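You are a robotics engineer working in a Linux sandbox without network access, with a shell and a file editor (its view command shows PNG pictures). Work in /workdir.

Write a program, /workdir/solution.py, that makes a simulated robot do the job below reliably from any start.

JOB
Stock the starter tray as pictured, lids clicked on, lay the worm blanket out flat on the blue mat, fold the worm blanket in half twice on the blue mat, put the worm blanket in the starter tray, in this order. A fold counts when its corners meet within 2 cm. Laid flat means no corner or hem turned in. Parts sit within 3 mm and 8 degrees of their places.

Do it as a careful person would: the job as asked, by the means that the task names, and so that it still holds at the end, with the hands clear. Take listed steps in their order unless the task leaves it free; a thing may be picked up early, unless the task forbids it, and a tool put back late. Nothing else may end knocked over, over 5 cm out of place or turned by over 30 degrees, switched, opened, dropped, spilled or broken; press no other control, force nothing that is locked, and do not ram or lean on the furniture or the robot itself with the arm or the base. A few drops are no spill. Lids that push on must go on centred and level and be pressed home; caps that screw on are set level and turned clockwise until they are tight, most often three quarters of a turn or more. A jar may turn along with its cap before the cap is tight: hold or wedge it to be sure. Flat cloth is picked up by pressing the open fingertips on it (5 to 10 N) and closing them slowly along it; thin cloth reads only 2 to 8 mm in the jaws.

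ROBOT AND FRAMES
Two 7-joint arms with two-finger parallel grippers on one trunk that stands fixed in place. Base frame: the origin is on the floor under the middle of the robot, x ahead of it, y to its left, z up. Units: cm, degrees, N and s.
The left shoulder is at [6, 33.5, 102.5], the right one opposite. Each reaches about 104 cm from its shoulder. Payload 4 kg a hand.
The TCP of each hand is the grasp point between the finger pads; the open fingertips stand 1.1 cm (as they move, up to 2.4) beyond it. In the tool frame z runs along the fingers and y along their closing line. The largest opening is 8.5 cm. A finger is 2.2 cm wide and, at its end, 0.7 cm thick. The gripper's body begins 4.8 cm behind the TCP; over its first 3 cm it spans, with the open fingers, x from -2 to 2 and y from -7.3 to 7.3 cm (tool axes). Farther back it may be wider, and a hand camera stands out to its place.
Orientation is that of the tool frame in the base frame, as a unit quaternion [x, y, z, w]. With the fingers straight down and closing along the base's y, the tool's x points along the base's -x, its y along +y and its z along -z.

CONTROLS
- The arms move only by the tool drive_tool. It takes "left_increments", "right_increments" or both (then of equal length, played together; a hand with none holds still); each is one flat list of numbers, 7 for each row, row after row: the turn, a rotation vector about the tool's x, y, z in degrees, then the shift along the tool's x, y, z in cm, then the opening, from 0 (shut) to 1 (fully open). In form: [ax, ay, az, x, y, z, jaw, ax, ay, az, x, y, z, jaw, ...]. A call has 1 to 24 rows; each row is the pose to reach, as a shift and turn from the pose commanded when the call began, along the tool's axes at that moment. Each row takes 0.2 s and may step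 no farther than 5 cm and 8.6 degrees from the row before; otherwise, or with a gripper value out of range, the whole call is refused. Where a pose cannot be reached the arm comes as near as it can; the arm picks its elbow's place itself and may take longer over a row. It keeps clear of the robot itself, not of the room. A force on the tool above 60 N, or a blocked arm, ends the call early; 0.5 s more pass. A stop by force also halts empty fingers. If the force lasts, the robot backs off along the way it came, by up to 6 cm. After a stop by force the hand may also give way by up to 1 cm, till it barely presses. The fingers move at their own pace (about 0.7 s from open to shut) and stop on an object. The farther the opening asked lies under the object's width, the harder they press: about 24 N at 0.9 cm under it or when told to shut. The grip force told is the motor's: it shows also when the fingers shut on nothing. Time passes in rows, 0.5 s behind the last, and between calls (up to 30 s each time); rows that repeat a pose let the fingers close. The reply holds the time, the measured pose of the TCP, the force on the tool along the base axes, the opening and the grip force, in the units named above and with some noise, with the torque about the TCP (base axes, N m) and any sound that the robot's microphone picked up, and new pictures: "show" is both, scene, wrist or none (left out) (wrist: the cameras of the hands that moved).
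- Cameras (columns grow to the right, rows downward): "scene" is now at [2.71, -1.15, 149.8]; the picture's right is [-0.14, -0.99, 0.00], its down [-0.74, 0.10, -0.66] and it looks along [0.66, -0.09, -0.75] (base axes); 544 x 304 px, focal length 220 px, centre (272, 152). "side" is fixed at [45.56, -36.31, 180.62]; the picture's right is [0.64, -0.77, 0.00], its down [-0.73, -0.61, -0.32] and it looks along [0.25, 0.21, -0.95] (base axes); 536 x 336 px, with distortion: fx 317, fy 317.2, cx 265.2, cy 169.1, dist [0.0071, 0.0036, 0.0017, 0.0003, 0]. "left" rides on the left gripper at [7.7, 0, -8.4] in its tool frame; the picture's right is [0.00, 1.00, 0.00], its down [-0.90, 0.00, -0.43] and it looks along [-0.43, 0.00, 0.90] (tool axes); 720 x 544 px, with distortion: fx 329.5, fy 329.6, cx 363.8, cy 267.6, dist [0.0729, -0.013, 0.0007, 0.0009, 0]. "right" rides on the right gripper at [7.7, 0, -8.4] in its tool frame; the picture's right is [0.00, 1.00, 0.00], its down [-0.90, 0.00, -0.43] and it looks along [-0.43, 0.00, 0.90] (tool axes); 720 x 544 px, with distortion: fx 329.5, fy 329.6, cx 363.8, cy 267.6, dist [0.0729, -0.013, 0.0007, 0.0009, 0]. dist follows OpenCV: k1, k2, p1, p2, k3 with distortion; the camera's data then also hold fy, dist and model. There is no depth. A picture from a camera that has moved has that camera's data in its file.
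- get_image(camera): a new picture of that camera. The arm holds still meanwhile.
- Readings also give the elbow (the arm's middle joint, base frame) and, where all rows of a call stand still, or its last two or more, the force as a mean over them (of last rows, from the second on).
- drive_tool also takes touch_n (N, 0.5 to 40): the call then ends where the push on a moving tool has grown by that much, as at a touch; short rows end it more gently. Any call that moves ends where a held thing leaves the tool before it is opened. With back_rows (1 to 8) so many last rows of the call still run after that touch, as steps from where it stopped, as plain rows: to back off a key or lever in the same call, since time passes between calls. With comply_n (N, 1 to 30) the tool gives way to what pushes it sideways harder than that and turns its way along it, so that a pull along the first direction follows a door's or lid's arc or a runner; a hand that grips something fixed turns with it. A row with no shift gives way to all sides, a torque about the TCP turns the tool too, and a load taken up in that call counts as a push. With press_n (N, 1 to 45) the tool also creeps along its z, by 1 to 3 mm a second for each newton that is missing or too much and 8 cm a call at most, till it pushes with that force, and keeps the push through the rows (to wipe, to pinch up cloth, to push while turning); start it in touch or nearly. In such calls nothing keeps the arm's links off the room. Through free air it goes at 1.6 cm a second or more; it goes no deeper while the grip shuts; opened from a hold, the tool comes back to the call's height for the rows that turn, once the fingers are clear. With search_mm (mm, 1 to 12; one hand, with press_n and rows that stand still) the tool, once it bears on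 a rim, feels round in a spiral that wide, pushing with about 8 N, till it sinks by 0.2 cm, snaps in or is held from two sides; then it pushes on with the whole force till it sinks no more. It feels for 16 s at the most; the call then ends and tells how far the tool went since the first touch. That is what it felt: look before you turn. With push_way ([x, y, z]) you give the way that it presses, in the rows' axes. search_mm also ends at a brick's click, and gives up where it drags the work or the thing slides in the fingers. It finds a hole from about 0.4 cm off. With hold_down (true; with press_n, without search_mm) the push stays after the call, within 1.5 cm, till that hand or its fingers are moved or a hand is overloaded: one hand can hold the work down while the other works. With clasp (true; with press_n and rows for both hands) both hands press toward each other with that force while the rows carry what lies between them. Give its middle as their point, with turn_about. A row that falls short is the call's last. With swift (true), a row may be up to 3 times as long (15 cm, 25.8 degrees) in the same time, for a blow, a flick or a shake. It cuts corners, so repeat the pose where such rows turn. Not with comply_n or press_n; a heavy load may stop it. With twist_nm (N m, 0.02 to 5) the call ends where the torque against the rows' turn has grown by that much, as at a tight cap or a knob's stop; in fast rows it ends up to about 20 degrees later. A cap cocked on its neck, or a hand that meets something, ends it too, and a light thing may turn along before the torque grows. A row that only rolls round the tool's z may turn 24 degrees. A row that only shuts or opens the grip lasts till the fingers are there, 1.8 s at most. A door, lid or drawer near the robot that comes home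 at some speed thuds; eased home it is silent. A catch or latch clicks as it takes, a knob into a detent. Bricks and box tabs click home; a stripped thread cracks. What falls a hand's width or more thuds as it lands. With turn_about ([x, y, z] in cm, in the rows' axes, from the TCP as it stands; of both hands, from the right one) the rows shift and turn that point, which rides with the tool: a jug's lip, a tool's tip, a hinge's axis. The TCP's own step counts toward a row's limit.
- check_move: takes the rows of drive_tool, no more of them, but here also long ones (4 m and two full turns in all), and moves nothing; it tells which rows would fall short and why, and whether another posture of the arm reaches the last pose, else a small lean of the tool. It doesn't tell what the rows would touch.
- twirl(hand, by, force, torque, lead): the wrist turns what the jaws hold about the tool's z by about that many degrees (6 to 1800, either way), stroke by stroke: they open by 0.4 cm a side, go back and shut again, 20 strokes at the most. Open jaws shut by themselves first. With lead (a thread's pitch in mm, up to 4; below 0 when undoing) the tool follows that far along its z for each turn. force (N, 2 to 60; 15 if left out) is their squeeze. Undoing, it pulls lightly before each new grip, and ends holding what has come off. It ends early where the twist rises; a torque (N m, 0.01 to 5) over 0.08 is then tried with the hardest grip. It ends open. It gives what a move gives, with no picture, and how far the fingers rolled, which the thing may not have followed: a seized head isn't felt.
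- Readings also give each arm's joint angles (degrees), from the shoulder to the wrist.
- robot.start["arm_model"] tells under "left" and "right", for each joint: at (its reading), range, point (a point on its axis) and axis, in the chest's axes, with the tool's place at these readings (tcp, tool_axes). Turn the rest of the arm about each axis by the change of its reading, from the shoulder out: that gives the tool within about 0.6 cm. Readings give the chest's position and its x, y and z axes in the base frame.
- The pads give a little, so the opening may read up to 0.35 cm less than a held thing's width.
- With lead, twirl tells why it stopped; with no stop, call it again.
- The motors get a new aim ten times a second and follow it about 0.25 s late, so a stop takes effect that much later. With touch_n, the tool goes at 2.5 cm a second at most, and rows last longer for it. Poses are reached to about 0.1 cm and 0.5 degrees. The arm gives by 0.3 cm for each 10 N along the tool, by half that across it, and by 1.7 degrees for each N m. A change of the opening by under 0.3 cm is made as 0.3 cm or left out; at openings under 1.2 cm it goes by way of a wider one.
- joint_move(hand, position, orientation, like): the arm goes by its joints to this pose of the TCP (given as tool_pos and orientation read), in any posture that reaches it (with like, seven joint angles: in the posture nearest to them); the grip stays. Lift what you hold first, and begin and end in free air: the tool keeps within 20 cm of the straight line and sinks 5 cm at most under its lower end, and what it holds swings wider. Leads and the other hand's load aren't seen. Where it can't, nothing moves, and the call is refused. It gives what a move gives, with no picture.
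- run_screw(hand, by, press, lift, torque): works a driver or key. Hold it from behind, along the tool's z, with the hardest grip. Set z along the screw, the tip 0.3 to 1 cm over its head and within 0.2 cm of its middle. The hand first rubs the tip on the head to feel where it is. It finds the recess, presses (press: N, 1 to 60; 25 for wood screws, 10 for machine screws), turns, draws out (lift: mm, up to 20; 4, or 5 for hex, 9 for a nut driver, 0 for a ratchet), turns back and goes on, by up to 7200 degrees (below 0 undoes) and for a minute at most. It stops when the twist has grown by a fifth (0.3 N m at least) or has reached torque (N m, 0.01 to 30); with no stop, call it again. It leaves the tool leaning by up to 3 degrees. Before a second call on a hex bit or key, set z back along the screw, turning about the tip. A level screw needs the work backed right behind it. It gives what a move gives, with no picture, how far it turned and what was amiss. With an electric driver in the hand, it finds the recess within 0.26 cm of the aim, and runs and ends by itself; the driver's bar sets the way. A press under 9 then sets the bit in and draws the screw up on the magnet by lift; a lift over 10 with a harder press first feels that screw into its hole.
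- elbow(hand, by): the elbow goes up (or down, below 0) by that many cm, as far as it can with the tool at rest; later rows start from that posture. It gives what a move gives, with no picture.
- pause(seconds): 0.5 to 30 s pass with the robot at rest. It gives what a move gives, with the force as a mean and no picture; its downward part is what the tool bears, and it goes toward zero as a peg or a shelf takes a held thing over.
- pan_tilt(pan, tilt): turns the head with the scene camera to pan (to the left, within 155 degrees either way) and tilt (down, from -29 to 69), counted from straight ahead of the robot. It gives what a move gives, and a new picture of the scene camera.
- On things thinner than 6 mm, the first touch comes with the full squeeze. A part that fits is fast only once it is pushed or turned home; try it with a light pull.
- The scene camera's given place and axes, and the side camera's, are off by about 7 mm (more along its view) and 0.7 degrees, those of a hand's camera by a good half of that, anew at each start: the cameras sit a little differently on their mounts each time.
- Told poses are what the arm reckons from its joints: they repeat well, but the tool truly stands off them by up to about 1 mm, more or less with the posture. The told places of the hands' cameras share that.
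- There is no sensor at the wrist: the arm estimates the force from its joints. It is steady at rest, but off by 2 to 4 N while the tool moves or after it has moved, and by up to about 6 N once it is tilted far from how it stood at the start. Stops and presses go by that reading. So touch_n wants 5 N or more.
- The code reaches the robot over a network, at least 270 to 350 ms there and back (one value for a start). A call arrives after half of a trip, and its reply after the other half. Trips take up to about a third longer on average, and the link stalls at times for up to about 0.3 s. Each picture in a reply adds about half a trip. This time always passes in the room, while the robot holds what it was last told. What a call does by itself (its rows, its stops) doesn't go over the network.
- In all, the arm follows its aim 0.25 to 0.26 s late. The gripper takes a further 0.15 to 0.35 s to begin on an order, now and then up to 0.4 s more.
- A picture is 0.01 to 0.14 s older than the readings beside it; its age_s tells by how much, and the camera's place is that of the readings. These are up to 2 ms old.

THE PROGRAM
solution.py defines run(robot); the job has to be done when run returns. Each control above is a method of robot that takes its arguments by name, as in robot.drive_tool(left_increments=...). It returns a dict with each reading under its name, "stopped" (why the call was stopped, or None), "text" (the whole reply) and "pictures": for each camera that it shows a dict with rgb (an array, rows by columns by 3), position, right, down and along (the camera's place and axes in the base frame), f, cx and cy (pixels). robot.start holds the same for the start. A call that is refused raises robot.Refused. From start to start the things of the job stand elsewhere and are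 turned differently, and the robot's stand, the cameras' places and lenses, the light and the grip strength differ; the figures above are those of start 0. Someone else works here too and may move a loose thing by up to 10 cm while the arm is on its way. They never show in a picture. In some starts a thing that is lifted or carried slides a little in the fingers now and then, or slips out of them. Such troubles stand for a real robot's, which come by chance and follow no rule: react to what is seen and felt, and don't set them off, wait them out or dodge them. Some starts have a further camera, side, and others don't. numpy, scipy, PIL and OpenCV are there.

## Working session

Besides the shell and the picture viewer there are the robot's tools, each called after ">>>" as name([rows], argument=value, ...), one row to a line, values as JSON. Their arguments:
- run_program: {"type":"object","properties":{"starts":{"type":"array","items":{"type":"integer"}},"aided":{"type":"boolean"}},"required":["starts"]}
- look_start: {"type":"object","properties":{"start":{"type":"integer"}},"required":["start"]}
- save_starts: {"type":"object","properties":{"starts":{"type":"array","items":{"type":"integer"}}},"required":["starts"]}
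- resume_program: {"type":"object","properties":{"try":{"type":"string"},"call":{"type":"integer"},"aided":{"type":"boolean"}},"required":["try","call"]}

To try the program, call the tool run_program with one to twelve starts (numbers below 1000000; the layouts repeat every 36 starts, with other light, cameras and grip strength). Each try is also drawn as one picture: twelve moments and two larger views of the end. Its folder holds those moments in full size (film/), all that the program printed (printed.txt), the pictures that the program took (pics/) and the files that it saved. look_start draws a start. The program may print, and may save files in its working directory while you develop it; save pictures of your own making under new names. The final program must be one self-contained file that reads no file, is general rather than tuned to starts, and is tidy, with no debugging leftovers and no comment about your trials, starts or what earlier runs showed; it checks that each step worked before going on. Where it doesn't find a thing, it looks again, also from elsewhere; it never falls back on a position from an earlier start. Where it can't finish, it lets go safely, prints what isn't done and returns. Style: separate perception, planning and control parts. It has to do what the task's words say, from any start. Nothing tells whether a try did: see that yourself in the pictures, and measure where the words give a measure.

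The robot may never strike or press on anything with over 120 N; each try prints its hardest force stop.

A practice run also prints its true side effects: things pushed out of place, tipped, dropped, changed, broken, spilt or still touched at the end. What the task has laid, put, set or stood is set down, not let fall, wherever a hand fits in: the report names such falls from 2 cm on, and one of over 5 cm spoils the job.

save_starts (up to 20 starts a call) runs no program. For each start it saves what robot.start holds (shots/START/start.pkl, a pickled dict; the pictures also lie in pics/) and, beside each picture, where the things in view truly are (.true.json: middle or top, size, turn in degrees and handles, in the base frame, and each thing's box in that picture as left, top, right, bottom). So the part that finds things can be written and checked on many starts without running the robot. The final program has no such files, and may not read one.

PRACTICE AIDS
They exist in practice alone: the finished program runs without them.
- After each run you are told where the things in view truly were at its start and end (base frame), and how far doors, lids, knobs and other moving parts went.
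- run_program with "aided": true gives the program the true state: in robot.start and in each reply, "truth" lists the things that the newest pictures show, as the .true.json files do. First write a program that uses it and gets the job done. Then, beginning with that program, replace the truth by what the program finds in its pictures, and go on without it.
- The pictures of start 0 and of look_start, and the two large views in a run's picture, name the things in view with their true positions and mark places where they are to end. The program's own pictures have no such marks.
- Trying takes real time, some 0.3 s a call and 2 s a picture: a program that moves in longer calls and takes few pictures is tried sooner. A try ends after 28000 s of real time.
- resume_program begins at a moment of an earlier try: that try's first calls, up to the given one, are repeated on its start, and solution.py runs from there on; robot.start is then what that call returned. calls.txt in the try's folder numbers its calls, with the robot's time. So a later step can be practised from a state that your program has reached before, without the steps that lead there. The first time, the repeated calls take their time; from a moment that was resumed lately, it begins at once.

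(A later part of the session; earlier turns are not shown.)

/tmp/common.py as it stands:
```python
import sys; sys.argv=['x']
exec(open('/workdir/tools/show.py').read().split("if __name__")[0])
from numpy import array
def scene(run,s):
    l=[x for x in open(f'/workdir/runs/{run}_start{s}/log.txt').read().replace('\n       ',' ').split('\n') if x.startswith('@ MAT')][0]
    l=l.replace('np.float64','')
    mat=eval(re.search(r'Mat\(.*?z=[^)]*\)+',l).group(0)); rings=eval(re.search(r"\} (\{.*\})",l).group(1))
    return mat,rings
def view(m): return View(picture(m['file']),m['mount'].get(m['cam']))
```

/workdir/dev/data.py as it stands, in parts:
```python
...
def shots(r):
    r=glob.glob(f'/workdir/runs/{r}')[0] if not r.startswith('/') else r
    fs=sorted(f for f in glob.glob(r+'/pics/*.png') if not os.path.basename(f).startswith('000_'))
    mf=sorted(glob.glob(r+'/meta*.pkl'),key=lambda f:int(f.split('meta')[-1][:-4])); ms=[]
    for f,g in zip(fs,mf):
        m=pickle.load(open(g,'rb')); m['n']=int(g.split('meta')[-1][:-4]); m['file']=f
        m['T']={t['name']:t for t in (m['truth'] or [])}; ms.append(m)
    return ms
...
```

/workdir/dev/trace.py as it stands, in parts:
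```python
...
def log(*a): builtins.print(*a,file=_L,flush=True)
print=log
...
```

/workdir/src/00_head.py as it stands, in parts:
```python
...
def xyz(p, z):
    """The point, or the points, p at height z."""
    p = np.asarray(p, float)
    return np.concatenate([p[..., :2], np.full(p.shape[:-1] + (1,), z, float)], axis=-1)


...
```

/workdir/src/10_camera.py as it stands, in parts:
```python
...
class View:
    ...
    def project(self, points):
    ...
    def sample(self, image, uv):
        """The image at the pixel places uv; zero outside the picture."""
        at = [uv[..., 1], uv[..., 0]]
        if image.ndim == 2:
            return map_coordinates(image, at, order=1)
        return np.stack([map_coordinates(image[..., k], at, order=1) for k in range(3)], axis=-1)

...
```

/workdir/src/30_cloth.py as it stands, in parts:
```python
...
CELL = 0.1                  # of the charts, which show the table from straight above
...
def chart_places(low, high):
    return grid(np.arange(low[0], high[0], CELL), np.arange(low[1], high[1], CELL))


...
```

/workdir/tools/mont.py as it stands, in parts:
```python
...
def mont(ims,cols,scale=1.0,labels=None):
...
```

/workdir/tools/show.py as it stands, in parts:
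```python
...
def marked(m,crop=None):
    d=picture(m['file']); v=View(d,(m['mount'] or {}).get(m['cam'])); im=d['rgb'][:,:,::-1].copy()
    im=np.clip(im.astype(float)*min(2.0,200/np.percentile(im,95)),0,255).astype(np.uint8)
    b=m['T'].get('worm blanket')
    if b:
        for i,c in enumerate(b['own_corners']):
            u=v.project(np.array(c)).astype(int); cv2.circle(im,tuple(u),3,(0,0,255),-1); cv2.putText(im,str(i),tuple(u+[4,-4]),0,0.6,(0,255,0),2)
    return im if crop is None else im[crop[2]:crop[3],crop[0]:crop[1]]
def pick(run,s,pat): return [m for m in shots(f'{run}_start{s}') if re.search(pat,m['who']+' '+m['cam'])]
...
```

```bash
cd /workdir; cat src/50_control.py; cat src/90_run.py
```

```text
# ======================================================================== control

MOST_ROWS = 24          # in one call


class Trouble(Exception):
    """A step did not go as planned; it may be tried again."""


def rows_between(starts, goals, step, least_rows, most_turn=7.5):
    """Evenly spaced rows, each with a pose for every hand, from starts up to goals."""
    shifts = {hand: np.subtract(goals[hand][0], starts[hand][0]) for hand in goals}
    spins = {hand: Rotation.from_matrix(starts[hand][1].T @ goals[hand][1]).as_rotvec(degrees=True) for hand in goals}
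    count = int(np.ceil(max(least_rows, *(np.linalg.norm(shift) / step for shift in shifts.values()),
                            *(np.linalg.norm(spin) / most_turn for spin in spins.values()))))
    return [{hand: (p + t * shifts[hand], axes @ Rotation.from_rotvec(t * spins[hand], degrees=True).as_matrix(),
                    jaw + t * (goals[hand][2] - jaw)) for hand, (p, axes, jaw) in starts.items()}
            for t in np.arange(1, count + 1) / count]


class Arms:
    """Straight-line moves and pictures. A pose is (TCP, tool axes, opening in cm); None keeps a value."""

    def __init__(self, robot):
        self.robot = robot
        self.state = robot.start
        self.jaw = {hand: min(FULL_OPEN, self.width(hand)) for hand in HANDS}
        self.mount = {hand: np.zeros(6) for hand in HANDS}
        self.cast = {}
        self.snaps = 0

    def tcp(self, hand):
        return np.array(self.state[hand + "_tool_pos"], float)

    def axes(self, hand):
        return Rotation.from_quat(self.state[hand + "_orientation"]).as_matrix()

    def toe(self, hand):
        return self.tcp(hand) + self.axes(hand) @ TOE

    def yaw(self, hand):
        return heading(self.axes(hand)[:, 1]) + 90

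    def width(self, hand):
        return self.state[hand + "_gripper_width"]

    def look(self, hand, close=False):
        """A close look may show nothing white, so it takes the colour cast of the camera's first picture."""
        picture = self.robot.get_image(camera=hand)["pictures"][hand]
        view = View(picture, self.mount[hand], self.cast.get(hand) if close else None)
        self.cast.setdefault(hand, view.cast)
        return view

    def unwind(self, hand):
        """Go to the resting pose by the joints, into the posture that all other moves start from."""
        orientation = Rotation.from_matrix(hand_axes(0, 15)).as_quat()
        self.state = self.robot.joint_move(hand=hand, position=list(REST[hand]), orientation=orientation.tolist(),
                                           like=REST_JOINTS)

    def rest(self, *hands):
        away = [hand for hand in hands if dist(self.tcp(hand), REST[hand]) > 0.5 or self.jaw[hand] < FULL_OPEN]
        if away:
            self.move({hand: [(REST[hand], hand_axes(0, 15), FULL_OPEN)] for hand in away})

    def go(self, hand, tcp=None, axes=None, jaw=None, **options):
        return self.move({hand: [(tcp, axes, jaw)]}, **options)

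    def move(self, paths, step=4.5, least_rows=1, hold=0, **options):
        """Take each hand through its poses, all in step. Returns why a guarded move stopped, or None."""
        rows = [self._poses(paths)]
        for goals in zip(*paths.values()):
            goals = {hand: [old if new is None else new for old, new in zip(rows[-1][hand], goal)]
                     for hand, goal in zip(paths, goals)}
            rows += rows_between(rows[-1], goals, step, least_rows)
        rows = rows[1:] + rows[-1:] * hold
        while rows:
            rows = rows_between(self._poses(paths), rows[0], 4.9, 1, 8.4) + rows[1:]
            stopped = self._drive(rows[:MOST_ROWS], options)
            if stopped:
                return stopped
            rows = rows[MOST_ROWS:]
        return None

    def can_move(self, paths):
        """Whether the hands would reach all these poses."""
        rows = [dict(zip(paths, poses)) for poses in zip(*paths.values())]
        try:
            return "fall short" not in self.robot.check_move(**self._increments(rows))["text"]
        except self.robot.Refused:
            return False

    def grip(self, hands, jaw, **options):
        return self.move({hand: [(None, None, jaw)] for hand in hands}, **options)

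    def shift(self, shifts, jaw=None, **options):
        return self.move({hand: [(self.tcp(hand) + shift, None, jaw)] for hand, shift in shifts.items()}, **options)

    def rise(self, hands, by, **options):
        return self.shift({hand: by * UP for hand in hands}, **options)

    def slide(self, shifts, force, jaw=None, **options):
        """Push straight down with that force, whatever the lean of the hands, while they shift over the surface."""
        down = unit(sum(self.axes(hand).T @ -UP for hand in shifts))
        return self.shift({hand: xyz(shift, 0) for hand, shift in shifts.items()}, jaw,
                          press_n=force, push_way=down.tolist(), **options)

    def press_down(self, hands, force, rows, **options):
        return self.slide({hand: (0, 0) for hand in hands}, force, least_rows=rows, **options)

    def _poses(self, hands):
        return {hand: (self.tcp(hand), self.axes(hand), self.jaw[hand]) for hand in hands}

    def _increments(self, rows):
        return {hand + "_increments": [
            float(v) for p, axes, jaw in (row[hand] for row in rows)
            for v in (*Rotation.from_matrix(self.axes(hand).T @ axes).as_rotvec(degrees=True),
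                      *(self.axes(hand).T @ (p - self.tcp(hand))), np.clip(jaw / FULL_OPEN, 0, 1))]
            for hand in rows[0]}

    def _drive(self, rows, options):
        try:
            self.state = self.robot.drive_tool(**self._increments(rows), **options)
        except self.robot.Refused as refusal:
            raise Trouble(f"a move was refused: {refusal}") from refusal
        self.jaw.update({hand: pose[2] for hand, pose in rows[-1].items()})
        self.snaps += "heard: snap" in self.state["text"]
        stopped = self.state["stopped"]
        if stopped and any(word in stopped for word in ("left the tool", "passed its limit", "blocked")):
            raise Trouble(stopped.split(";")[0])
        return stopped

# ======================================================================== the whole job


def run(robot):
    arms = Arms(robot)
    stocker = Stocker(arms)
    folder = Folder(arms, stocker)
    try:
        for hand in HANDS:
            arms.unwind(hand)
        stocker.stock()
        folder.work()
        arms.rest(*HANDS)
    except Trouble:
        missing = [f"the {colour} {shape.name}" for colour in KIT for shape in KIT[colour][stocker.filled[colour]:]]
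        print("not done:", ", ".join(missing + list(Folder.STEPS[folder.done:])))
    else:
        print("done")
```

```bash
cd /workdir; cat > /tmp/byn.py <<'E'
import sys
run=sys.argv[1]; specs=sys.argv[2].split(','); cols=int(sys.argv[3]); scale=float(sys.argv[4]); crop=[int(x) for x in sys.argv[5].split(',')] if len(sys.argv)>5 else None
exec(open('/tmp/common.py').read())
ims=[];lab=[]
for sp in specs:
    s,n=sp.split(':'); m=[m for m in shots(f'{run}_start{s}') if m['n']==int(n)][0]
    ims.append(marked(m,crop)); lab.append(f"s{s} #{n} {m['cam'][0]} {m['who'].split('<')[0]}")
cv2.imwrite('v/a.png',mont(ims,cols,scale,lab))
E
cp /tmp/byn.py tools/byn.py; cp /tmp/common.py tools/common.py; python tools/byn.py 025 12:254,12:256,12:260,12:263,12:267,12:283,12:285,12:286,12:298 3 0.8
```

```text
Traceback (most recent call last):
  File "/workdir/tools/byn.py", line 6, in <module>
    s,n=sp.split(':'); m=[m for m in shots(f'{run}_start{s}') if m['n']==int(n)][0]
                                     ~~~~~^^^^^^^^^^^^^^^^^^^
  File "/workdir/dev/data.py", line 5, in shots
    r=glob.glob(f'/workdir/runs/{r}')[0] if not r.startswith('/') else r
      ~~~~~~~~~~~~~~~~~~~~~~~~~~~~~~~^^^
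IndexError: list index out of range
```

View /workdir/v/a.png

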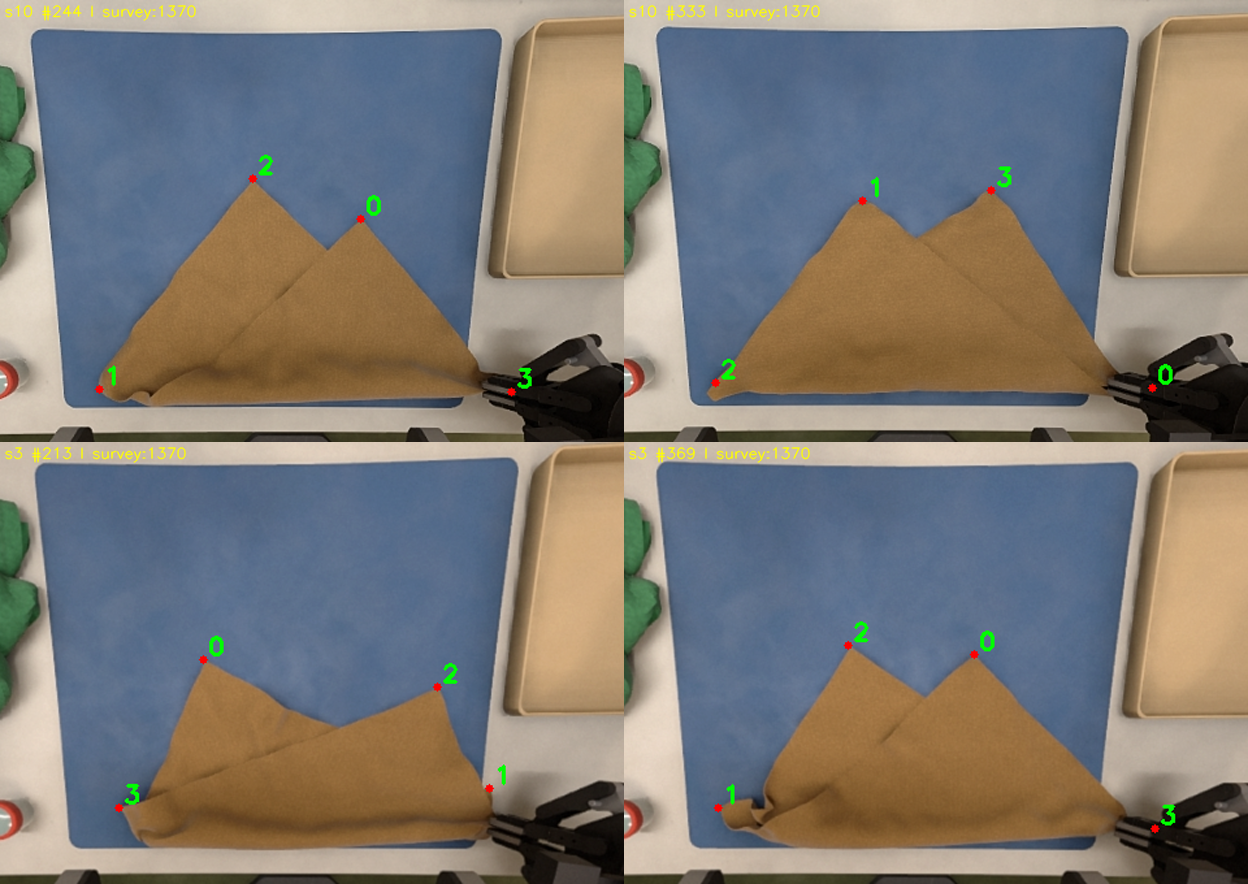

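```bash
cd /workdir; sed -i 's/^run=sys/RUN=sys/; s/{run}_start/{RUN}_start/; s/; cols=int/; COLS=int/; s/; scale=float/; SCALE=float/; s/mont(ims,cols,scale/mont(ims,COLS,SCALE/' tools/byn.py; python tools/byn.py 025 12:254,12:256,12:260,12:263,12:267,12:283,12:285,12:286,12:298 3 0.8
```

```text
(no output)
```

View /workdir/v/a.png

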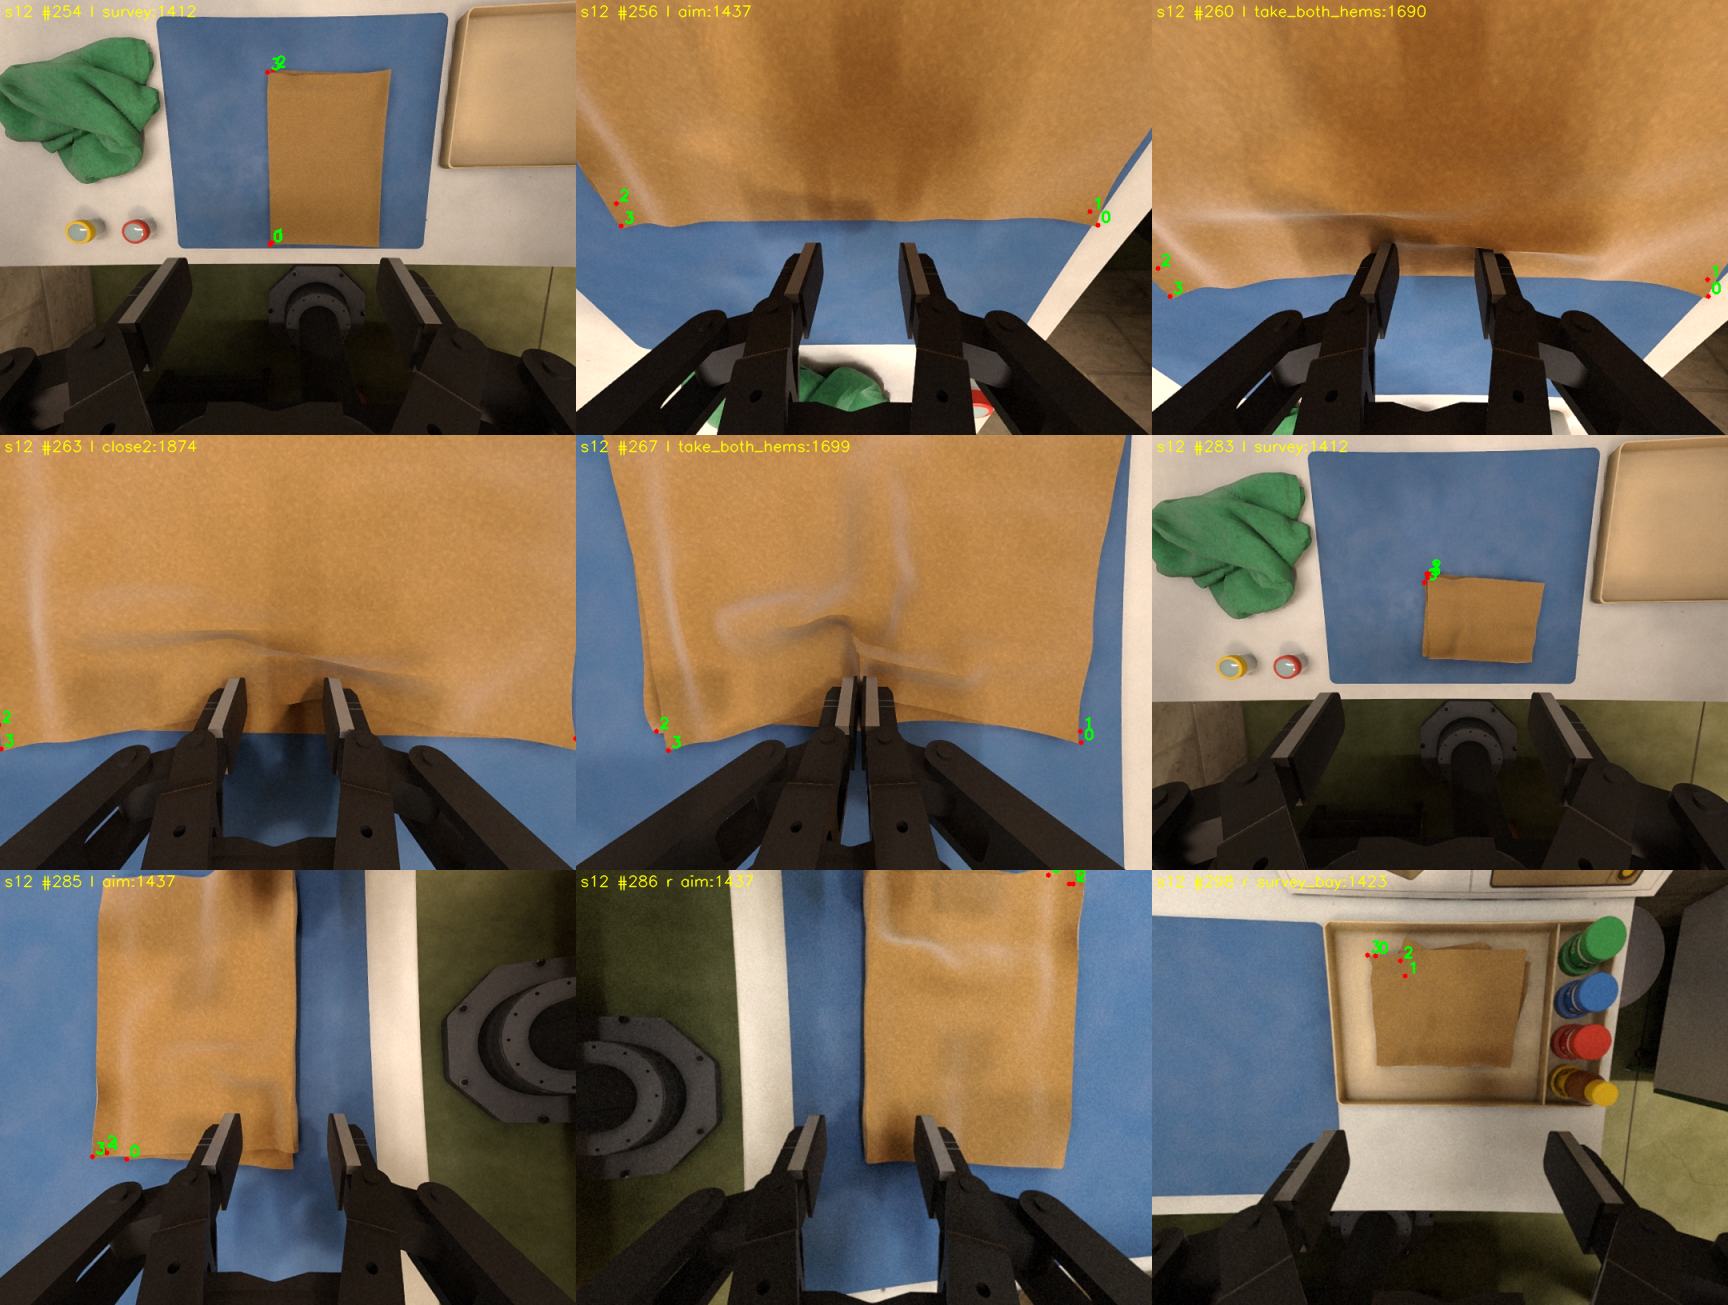

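```bash
cd /workdir; cat > tools/f1.py <<'E'
import re,sys,glob,numpy as np
np.set_printoptions(precision=1,suppress=True,linewidth=220)
def tr(l): return np.array(eval(re.search(r'\[\[.*?\]\]',l).group(0)))
def toes(l): return [np.array([float(x) for x in m.split()]) for m in re.findall(r'[lr]\[([^\]]*)\]',l)]
for f in sorted(glob.glob(f'runs/{sys.argv[1]}_start*/log.txt')):
    L=[l for l in open(f) if l.startswith(('@','TRUE','trouble'))]
    for i,l in enumerate(L):
        if l.startswith('@ FOLD_ACROSS'):
            S=L[i+1:i+22]
            try:
                c0=tr([x for x in S if x.startswith('TRUE survey')][0]); c1=tr([x for x in S if x.startswith('TRUE pinched')][0]); c2=tr([x for x in S if x.startswith('TRUE survey')][1])
                tl,trr=toes([x for x in S if x.startswith('@ held')][0]); ws=re.findall(r'w([\d.]+)',[x for x in S if x.startswith('@ held')][0])
            except Exception as e: continue
            o=[np.argmax(c0[:,:2]@d) for d in((1,1),(1,-1),(-1,1),(-1,-1))]  # FL FR NL NR
            c0,c1,c2=c0[o],c1[o],c2[o]
            d=lambda a,b:np.linalg.norm(a[:2]-b[:2])
            a0=[d(c0[0],tl)-d(c0[1],tl),d(c0[2],trr)-d(c0[3],trr)]; a1=[d(c1[0],tl)-d(c1[1],tl),d(c1[2],trr)-d(c1[3],trr)]
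            print(f[10:16],'hems',np.array([d(c0[0],c0[1]),d(c0[2],c0[3]),d(c0[0],c0[2]),d(c0[1],c0[3])]),'L-R before',np.array(a0),'pinched',np.array(a1),'w',ws,'| L-R after: far',(c2[0]-c2[1]),'near',(c2[2]-c2[3]), 'z0',c0[:,2]-74.3)
E
python tools/f1.py 025; python tools/f1.py 024
```

```text
tart12 hems [37.4 37.6 26.8 27.6] L-R before [-0.9 -0.6] pinched [-0.8  0.1] w ['0.2', '0.2'] | L-R after: far [-0.6  0.8  1.1] near [0.1 0.2 1. ] z0 [0.4 0.5 0.8 0. ]
tart12 hems [35.3 37.5 27.1 27.1] L-R before [-0.4 -0.9] pinched [-2.1 -2.1] w ['0.2', '0.2'] | L-R after: far [ 2.4 -2.  -0.4] near [ 1.4  0.5 -0.8] z0 [1.2 0.  0.3 0. ]
tart13 hems [37.1 37.5 26.3 27.6] L-R before [-1.6 -0.7] pinched [-3.2 -0.2] w ['0.2', '0.25'] | L-R after: far [ 0.5 -1.5  0.4] near [ 1.5  0.2 -0.7] z0 [0.9 0.5 0.  0. ]
tart14 hems [36.3 36.6 27.4 25.8] L-R before [-0.3 -0.9] pinched [-0.9  0.1] w ['0.84', '0.25'] | L-R after: far [ 1.7 -0.9  0.9] near [ 0.9  0.  -0.7] z0 [0.2 0.8 0.  0. ]
tart15 hems [37.3 37.1 27.2 27.3] L-R before [-1.1 -0.5] pinched [-1.5 -0. ] w ['0.27', '0.24'] | L-R after: far [ 1.6 -0.9 -0.2] near [1.6 0.8 0.3] z0 [0.2 0.  0.  1.1]
tart15 hems [36.2 37.7 26.6 26.4] L-R before [-2.  -0.3] pinched [-2.2  0.3] w ['0.24', '0.19'] | L-R after: far [ 1.6 -2.1  0.6] near [1.8 0.9 0. ] z0 [1.5 0.  0.  0.9]
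tart16 hems [37.5 35.6 27.2 26.9] L-R before [ 0.1 -2.1] pinched [ 0.7 -3.1] w ['0.2', '0.2'] | L-R after: far [0.3 0.4 0.2] near [ 0.6 -0.9  1.7] z0 [0.  1.3 1.1 0.2]
tart16 hems [37.5 37.  27.7 27.5] L-R before [-0.4 -0.6] pinched [-2.  -1.3] w ['0.16', '0.16'] | L-R after: far [-0.6 -2.5  0.3] near [-0.4 -2.4 -1. ] z0 [0.  0.5 0.  0. ]
tart17 hems [36.7 37.1 25.8 27.7] L-R before [-1. -1.] pinched [-2.1 -1.3] w ['0.24', '0.19'] | L-R after: far [-3.4 -0.9  1.3] near [-1.7 -2.   0. ] z0 [1.1 0.2 1.  0. ]
tart18 hems [37.4 35.4 27.2 27.5] L-R before [-0.6 -1.8] pinched [-0.7 -0.8] w ['0.24', '0.19'] | L-R after: far [ 0.9 -0.3  0.5] near [ 1.1 -0.2 -0.1] z0 [0.4 0.6 0.  0.1]
tart18 hems [35.3 37.7 27.6 27.1] L-R before [ 0.2 -1. ] pinched [-1.  -0.6] w ['0.19', '0.19'] | L-R after: far [ 2.9  0.3 -0.2] near [2.6 0.2 0.3] z0 [0.3 0.  0.2 0.4]
tart20 hems [37.2 35.9 27.2 27.3] L-R before [-1.1 -0.7] pinched [-1.  -1.9] w ['0.21', '0.21'] | L-R after: far [-2.3  0.8  0.5] near [-1.7 -2.9  1.7] z0 [0.9 0.  1.1 0. ]
tart21 hems [35.1 36.6 24.9 26.9] L-R before [-0.6 -1.2] pinched [-2.5 -2.9] w ['0.17', '0.21'] | L-R after: far [-0.9 -1.4 -0.2] near [-0.9 -2.5  0.3] z0 [0.  0.  1.3 0. ]
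tart22 hems [37.  37.6 26.  27.6] L-R before [-1.7 -1.2] pinched [-2.1 -1.9] w ['0.2', '0.2'] | L-R after: far [ 0.2 -1.8  0.1] near [ 0.1 -1.4  1.3] z0 [1.4 0.1 0.5 0.2]
tart23 hems [37.6 37.4 26.8 27.4] L-R before [-0.8 -0.3] pinched [-0.1 -0.2] w ['0.2', '0.2'] | L-R after: far [-0.1  0.4  0. ] near [-0.3  0.1  0.1] z0 [0.  0.  0.  0.8]
tart23 hems [36.6 35.1 26.8 26.7] L-R before [-1.2  0.7] pinched [-2.4 -1.3] w ['0.16', '0.24'] | L-R after: far [ 0.1 -3.3  1. ] near [ 0.  -0.5 -1.1] z0 [1.  0.3 0.  0. ]
tart0/ hems [37.3 37.4 26.3 25.3] L-R before [-0.2 -0.5] pinched [-0.8  0.4] w ['0.27', '0.23'] | L-R after: far [ 2.2 -1.2  0.8] near [ 0.8  0.2 -0.1] z0 [0.7 1.4 0.  0. ]
tart0/ hems [36.5 37.3 26.  26.8] L-R before [-0.7  0. ] pinched [-0.9  0.5] w ['0.23', '0.23'] | L-R after: far [-0.1 -0.1  1.5] near [0.2 0.4 0. ] z0 [1.  1.4 0.  0.4]
tart10 hems [37.3 34.  25.4 26.7] L-R before [-1.2 -1.2] pinched [-0.2 -0.2] w ['0.2', '0.2'] | L-R after: far [-0.9  0.2  0.6] near [0.4 0.5 0. ] z0 [0.8 0.  0.  0.4]
tart4/ hems [37.3 36.5 26.  27. ] L-R before [-1.  -1.2] pinched [-1.5 -0. ] w ['0.2', '0.2'] | L-R after: far [ 0.7 -1.4 -0.6] near [1.4 1.1 1.2] z0 [0.  0.1 0.  0.7]
tart6/ hems [37.1 34.9 24.7 26.4] L-R before [-0.9 -0.6] pinched [-1.1  0.4] w ['0.2', '0.2'] | L-R after: far [-1.4 -0.3  0.9] near [-1.   0.8 -0.6] z0 [1.2 0.4 0.  0. ]
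tart8/ hems [35.4 37.4 27.6 26.3] L-R before [ 0.8 -0.3] pinched [-0.8  0. ] w ['0.17', '0.21'] | L-R after: far [0.1 1.3 0.5] near [0.2 0.1 0.1] z0 [0.  0.  0.  1.1]
```

```bash
cd /workdir; cat > /tmp/flats.py <<'E'
exec(open('/tmp/common.py').read())
ims=[];lab=[]
for s in (12,13,14,15,16,17,18,20,21,22,23):
    for m in pick('025',s,'expect<fold_across'):
        v=view(m); b=np.array(m['T']['worm blanket']['own_corners']); c=b.mean(0)[:2]
        P=chart_places(c-(17,22),c+(17,22))[::-1,::-1]
        im=v.sample(v.rgb,v.project(xyz(P,74.4)))
        im=np.clip(im/np.percentile(im[...,0],80)*200,0,255).astype(np.uint8)[...,::-1].copy()
        for q in b:
            cv2.circle(im,(int((c[1]+22-q[1])/CELL),int((c[0]+17-q[0])/CELL)),2,(0,0,255),-1)
        ims.append(im); lab.append(f"s{s} #{m['n']}")
cv2.imwrite('v/a.png',mont(ims,4,1.1,lab))
E
python /tmp/flats.py
```

```text
(no output)
```

View /workdir/v/a.png

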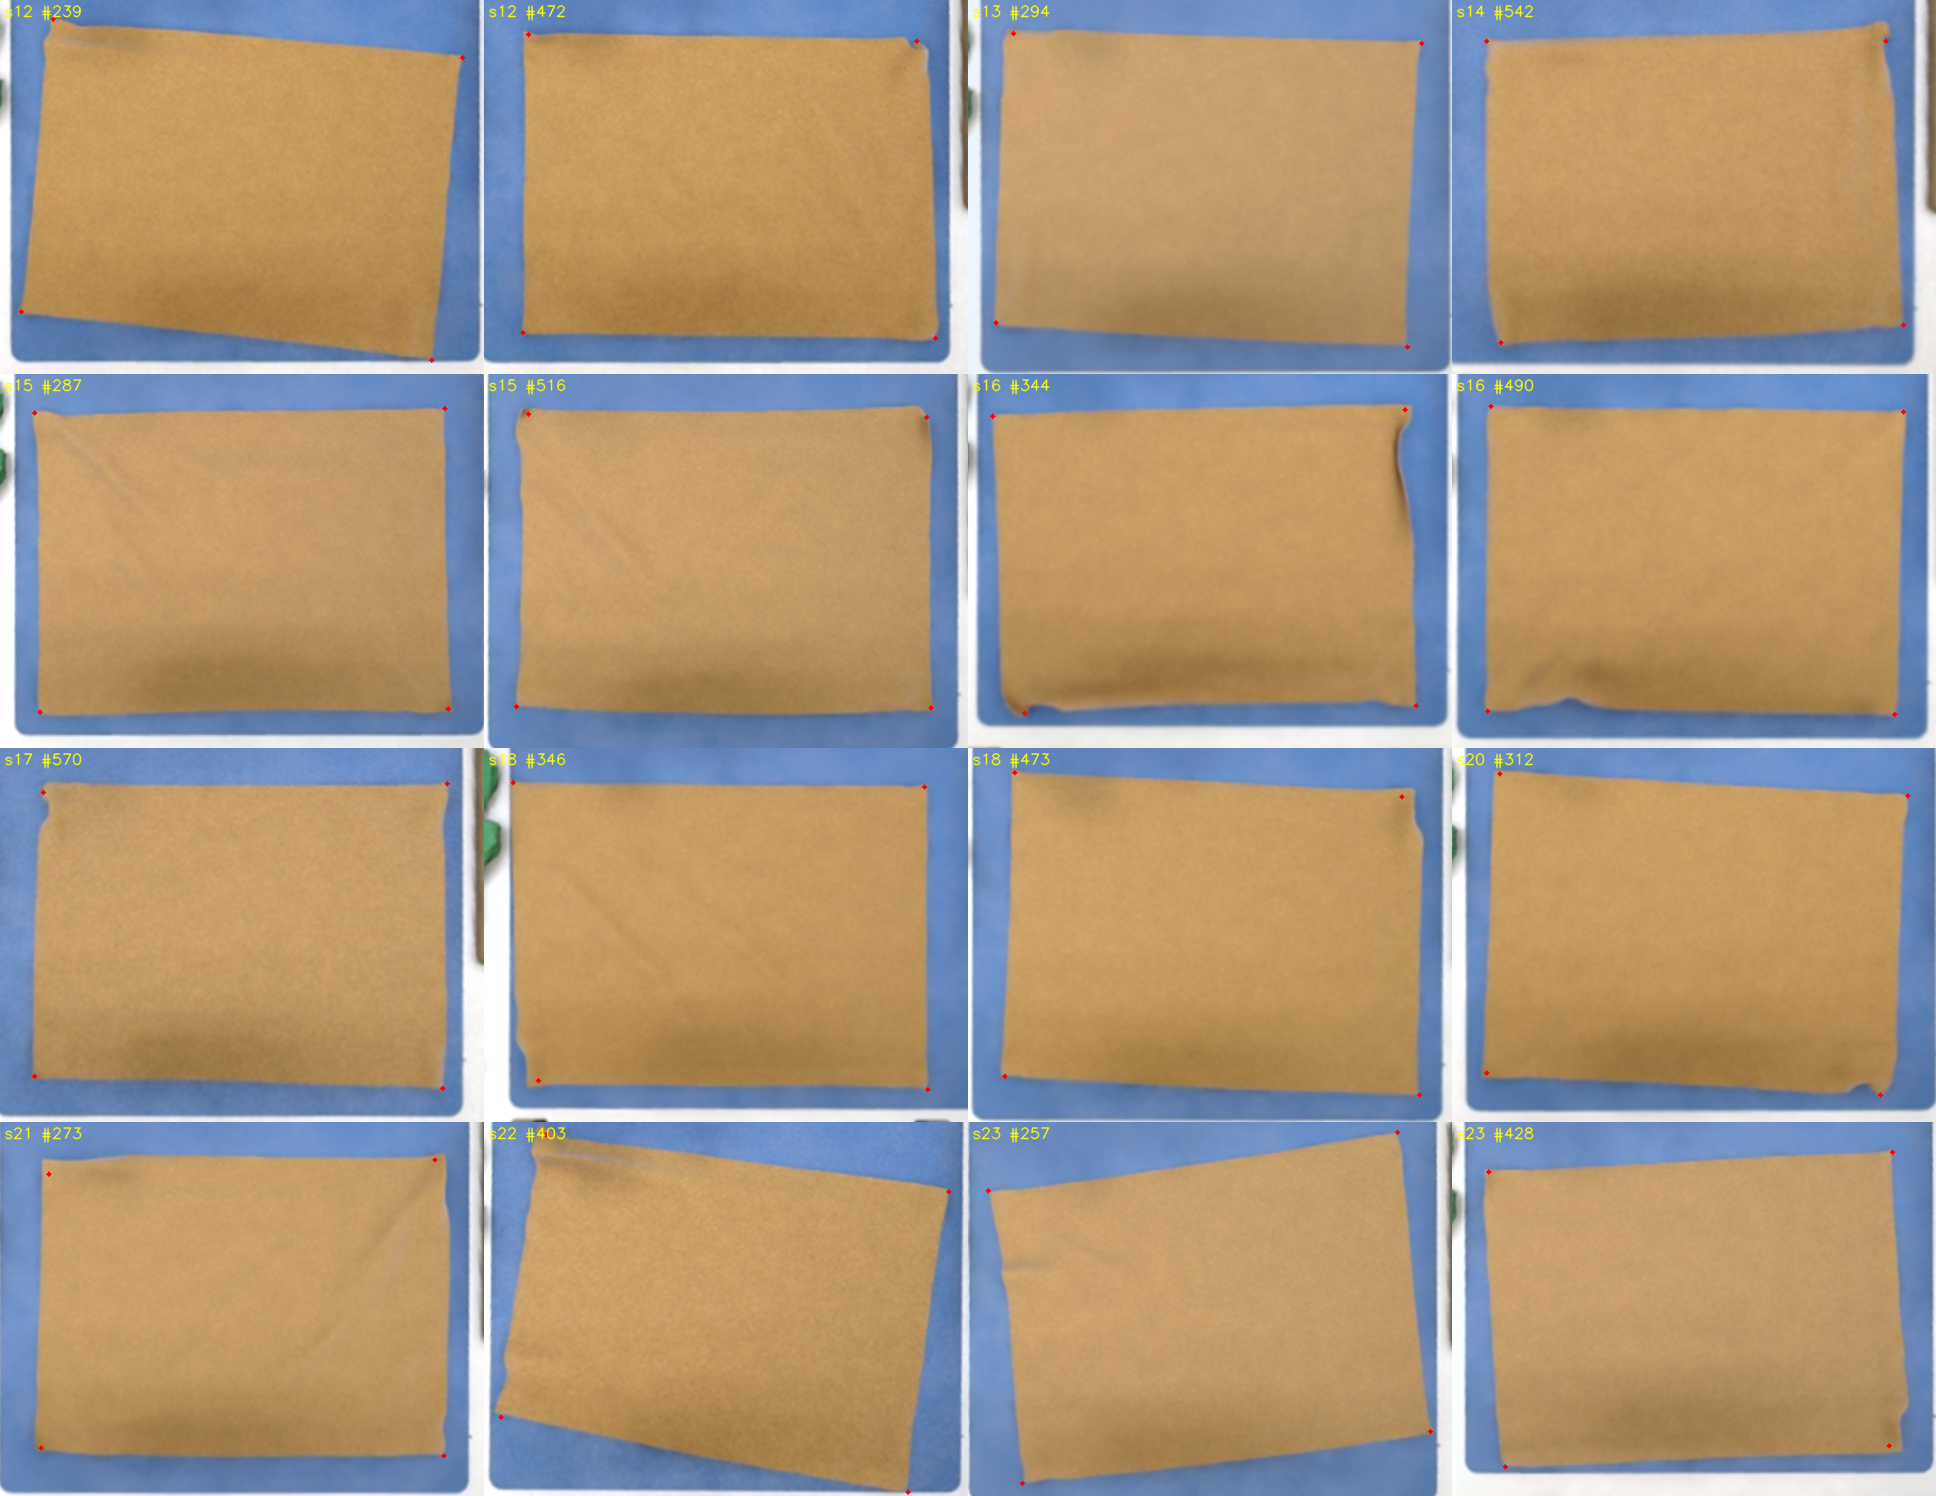

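```bash
cd /workdir; cat dev/build.sh; grep -A2 '@ MAT' runs/025_start23/log.txt | head -5; sed -n '266,272p' runs/025_start23/calls.txt | cut -c1-200; cat src/00_head.py; grep -n "def hand_axes" -A14 src/40_plan.py; grep -n "def tip_length" -A6 src/40_plan.py;  grep -n "def clearance" -A25 src/40_plan.py; grep -n "def radial" -A5 src/40_plan.py; grep -n "class Stocker" -A22 src/60_stock.py; ls runs | grep -E '^02[0-3]'; ls exp
```

```text
#!/bin/bash
# dev build: all source parts, the trace, and an experiment
cd /workdir; cat src/*.py dev/trace.py "$@" > solution.py; python -c "import ast;ast.parse(open('solution.py').read())"
@ MAT Mat(centre=array([71.45,  9.49]), half=array([17.94, 21.43]), angle=np.float64(0.13472726767103904), z=np.float64(74.08874326389781)) {'left': array([ 0.11, -0.54, -0.41,  0.06, -0.02, -0.65]), 'right': array([ 0.22, -0.22,  0.5 , -0.45,  0.14,  0.37])} {'green': array([ 85.87, -42.78,  74.24]), 'blue': array([ 80.77, -42.73,  74.24]), 'red': array([ 75.7 , -42.71,  74.24]), 'yellow': array([ 70.48, -42.72,  74.24])} 73.88874326389781
188 t328/537 survey:1412<lay_flat<work  l[ 63.05  10.92 109.11] F[-1  0  1] w8.53 g0   
189 PIC survey:1412<lay_flat<work left
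266 547.1 s drive_tool
267 551.5 s drive_tool
268 553.5 s drive_tool
269 555.3 s drive_tool
270 557.5 s drive_tool
271 560.5 s drive_tool
272 560.8 s get_image
"""Stock the starter tray, then lay out, fold twice and pack the worm blanket.

Parts of this file: geometry, perception (pictures in, places out), planning (places in,
poses out), control (poses in, robot calls out) and the job's steps.
Units are cm, degrees and N; places are in the robot's base frame.
"""
from dataclasses import dataclass, replace
from itertools import combinations, permutations, product

import cv2
import numpy as np
from scipy.ndimage import binary_fill_holes, map_coordinates
from scipy.optimize import least_squares
from scipy.spatial import ConvexHull
from scipy.spatial.transform import Rotation

# ======================================================================== geometry

UP = np.array([0.0, 0.0, 1.0])
HANDS = ("left", "right")
SIDE = {"left": 1, "right": -1}
OTHER = {"left": "right", "right": "left"}


def unit(v):
    v = np.asarray(v, float)
    return v / np.maximum(np.linalg.norm(v, axis=-1, keepdims=True), 1e-9)


def dist(a, b):
    return np.linalg.norm(np.asarray(a, float) - np.asarray(b, float), axis=-1)


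def heading(v):
    return np.degrees(np.arctan2(v[1], v[0]))


def way(angle):
    return np.array([np.cos(np.radians(angle)), np.sin(np.radians(angle))])


def wrap(angle, period=360):
    return (angle + period / 2) % period - period / 2


def square(v):
    """v turned a quarter to the left."""
    return np.array([-v[1], v[0]])


def cross2(a, b):
    return a[..., 0] * b[..., 1] - a[..., 1] * b[..., 0]


def xyz(p, z):
    """The point, or the points, p at height z."""
    p = np.asarray(p, float)
    return np.concatenate([p[..., :2], np.full(p.shape[:-1] + (1,), z, float)], axis=-1)


def turn(axis, angle):
    return Rotation.from_rotvec(np.radians(angle) * unit(axis)).as_matrix()


def ramp(x, low, high):
    """0 at low, 1 at high, linear in between."""
    return np.clip((x - low) / (high - low), 0, 1)


def grid(xs, ys):
    return np.stack(np.meshgrid(xs, ys, indexing="ij"), axis=-1)

12:def hand_axes(yaw, pitch):
13-    """Tool axes with the fingers down, leaning by pitch toward the heading yaw, the camera on that side."""
14-    return Rotation.from_euler("ZYX", [yaw, -pitch, 180], degrees=True).as_matrix()
15-
16-
17-def tip_length(opening):
18-    """How far the fingertips stand beyond the TCP."""
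19-    return np.interp(opening, [0, 2, 4, 5, 6, 7, 8.5], [2.4, 2.38, 2.2, 2.03, 1.82, 1.55, 1.1])
20-
21-
22-def radial(hand, p):
23-    return heading(np.asarray(p)[:2] - SHOULDER[hand][:2])
24-
25-
26-def stretch(hand, tcp, axes):
17:def tip_length(opening):
18-    """How far the fingertips stand beyond the TCP."""
19-    return np.interp(opening, [0, 2, 4, 5, 6, 7, 8.5], [2.4, 2.38, 2.2, 2.03, 1.82, 1.55, 1.1])
20-
21-
22-def radial(hand, p):
23-    return heading(np.asarray(p)[:2] - SHOULDER[hand][:2])
38:def clearance(tcp, axes, opening, obstacles):
39-    """Room between the fingers, with their linkage, and obstacles given as (foot, radius, height)."""
40-    sections = ((0, 0.7, 1.1), (1.5, 1.1, 1.1), (3, 1.5, 1.3), (4.5, 2.4, 1.4), (6, 3.2, 1.8), (7.5, 3.4, 2.0))
41-    hull = tcp + np.array([(x, side * y, tip_length(opening) - back)
42-                           for back, thick, half in sections for x in (-half, 0, half)
43-                           for y in (opening / 2, opening / 2 + thick) for side in (1, -1)]) @ axes.T
44-    return min(np.maximum(dist(hull[:, :2], p[:2]) - r, hull[:, 2] - p[2] - h).min() for p, r, h in obstacles)
45-
46-
47-# ======================================================================== planning: the kit
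48-
49-@dataclass
50-class Grip:
51-    yaw: float
52-    pitch: float
53-    offset: np.ndarray      # TCP from the part's foot, for yaw 0
54-    opening: float
55-
56-    @property
57-    def axes(self):
58-        return hand_axes(self.yaw, self.pitch)
59-
60-    def tcp(self, foot):
61-        return foot + turn(UP, self.yaw) @ self.offset
62-
63-
22:def radial(hand, p):
23-    return heading(np.asarray(p)[:2] - SHOULDER[hand][:2])
24-
25-
26-def stretch(hand, tcp, axes):
27-    return dist(tcp - WRIST_BACK * axes[:, 2], SHOULDER[hand])
19:class Stocker:
20-    """Puts the containers in their rings and the lids on them, with the right hand."""
21-
22-    TRAY_VIEWS = (((66, -28, 104), 0, 20), ((66, -40, 100), 0, 25), ((66, -10, 104), 20, 25))
23-    CONTAINER_VIEWS = (((68, -28, 97), 0, 0), ((65, -38, 98), -30, 0), ((64, -8, 98), 30, 8),
24-                       ((46, -25, 100), 0, 28), ((50, -2, 100), 30, 30), ((62, -30, 104), 0, 40))
25-    LID_VIEWS = (((56, -28, 100), 0, 20), ((58, -6, 102), 20, 25), ((70, -30, 102), 0, 25)) + CONTAINER_VIEWS
26-
27-    def __init__(self, arms):
28-        self.arms = arms
29-        self.table = TABLE_NEAR
30-        self.rings = {}
31-        self.filled = {colour: 0 for colour in KIT}     # parts in place at each ring
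32-        self.tried = set()
33-
34-    def view_from(self, tcp, yaw, pitch, jaw=None):
35-        self.arms.go("right", tcp, hand_axes(yaw, pitch), jaw)
36-        return self.arms.look("right")
37-
38-    def find_tray(self):
39-        """Find the rings, and by them the table's height and the seat of the right camera."""
40-        for spot in self.TRAY_VIEWS:
41-            views = [self.view_from(*spot, FULL_OPEN)]
020_start0
021_start0
022_start0
023_start0
all.py
c1.py
e1.py
e2.py
e3.py
e4.py
e5.py
e6.py
e7.py
f0.py
f1.py
f2.py
f2b.py
f3.py
f4.py
f5.py
f6.py
f7.py
flat1.py
lib0.py
lib1.py
q1.py
q2.py
s1.py
v25.py
```

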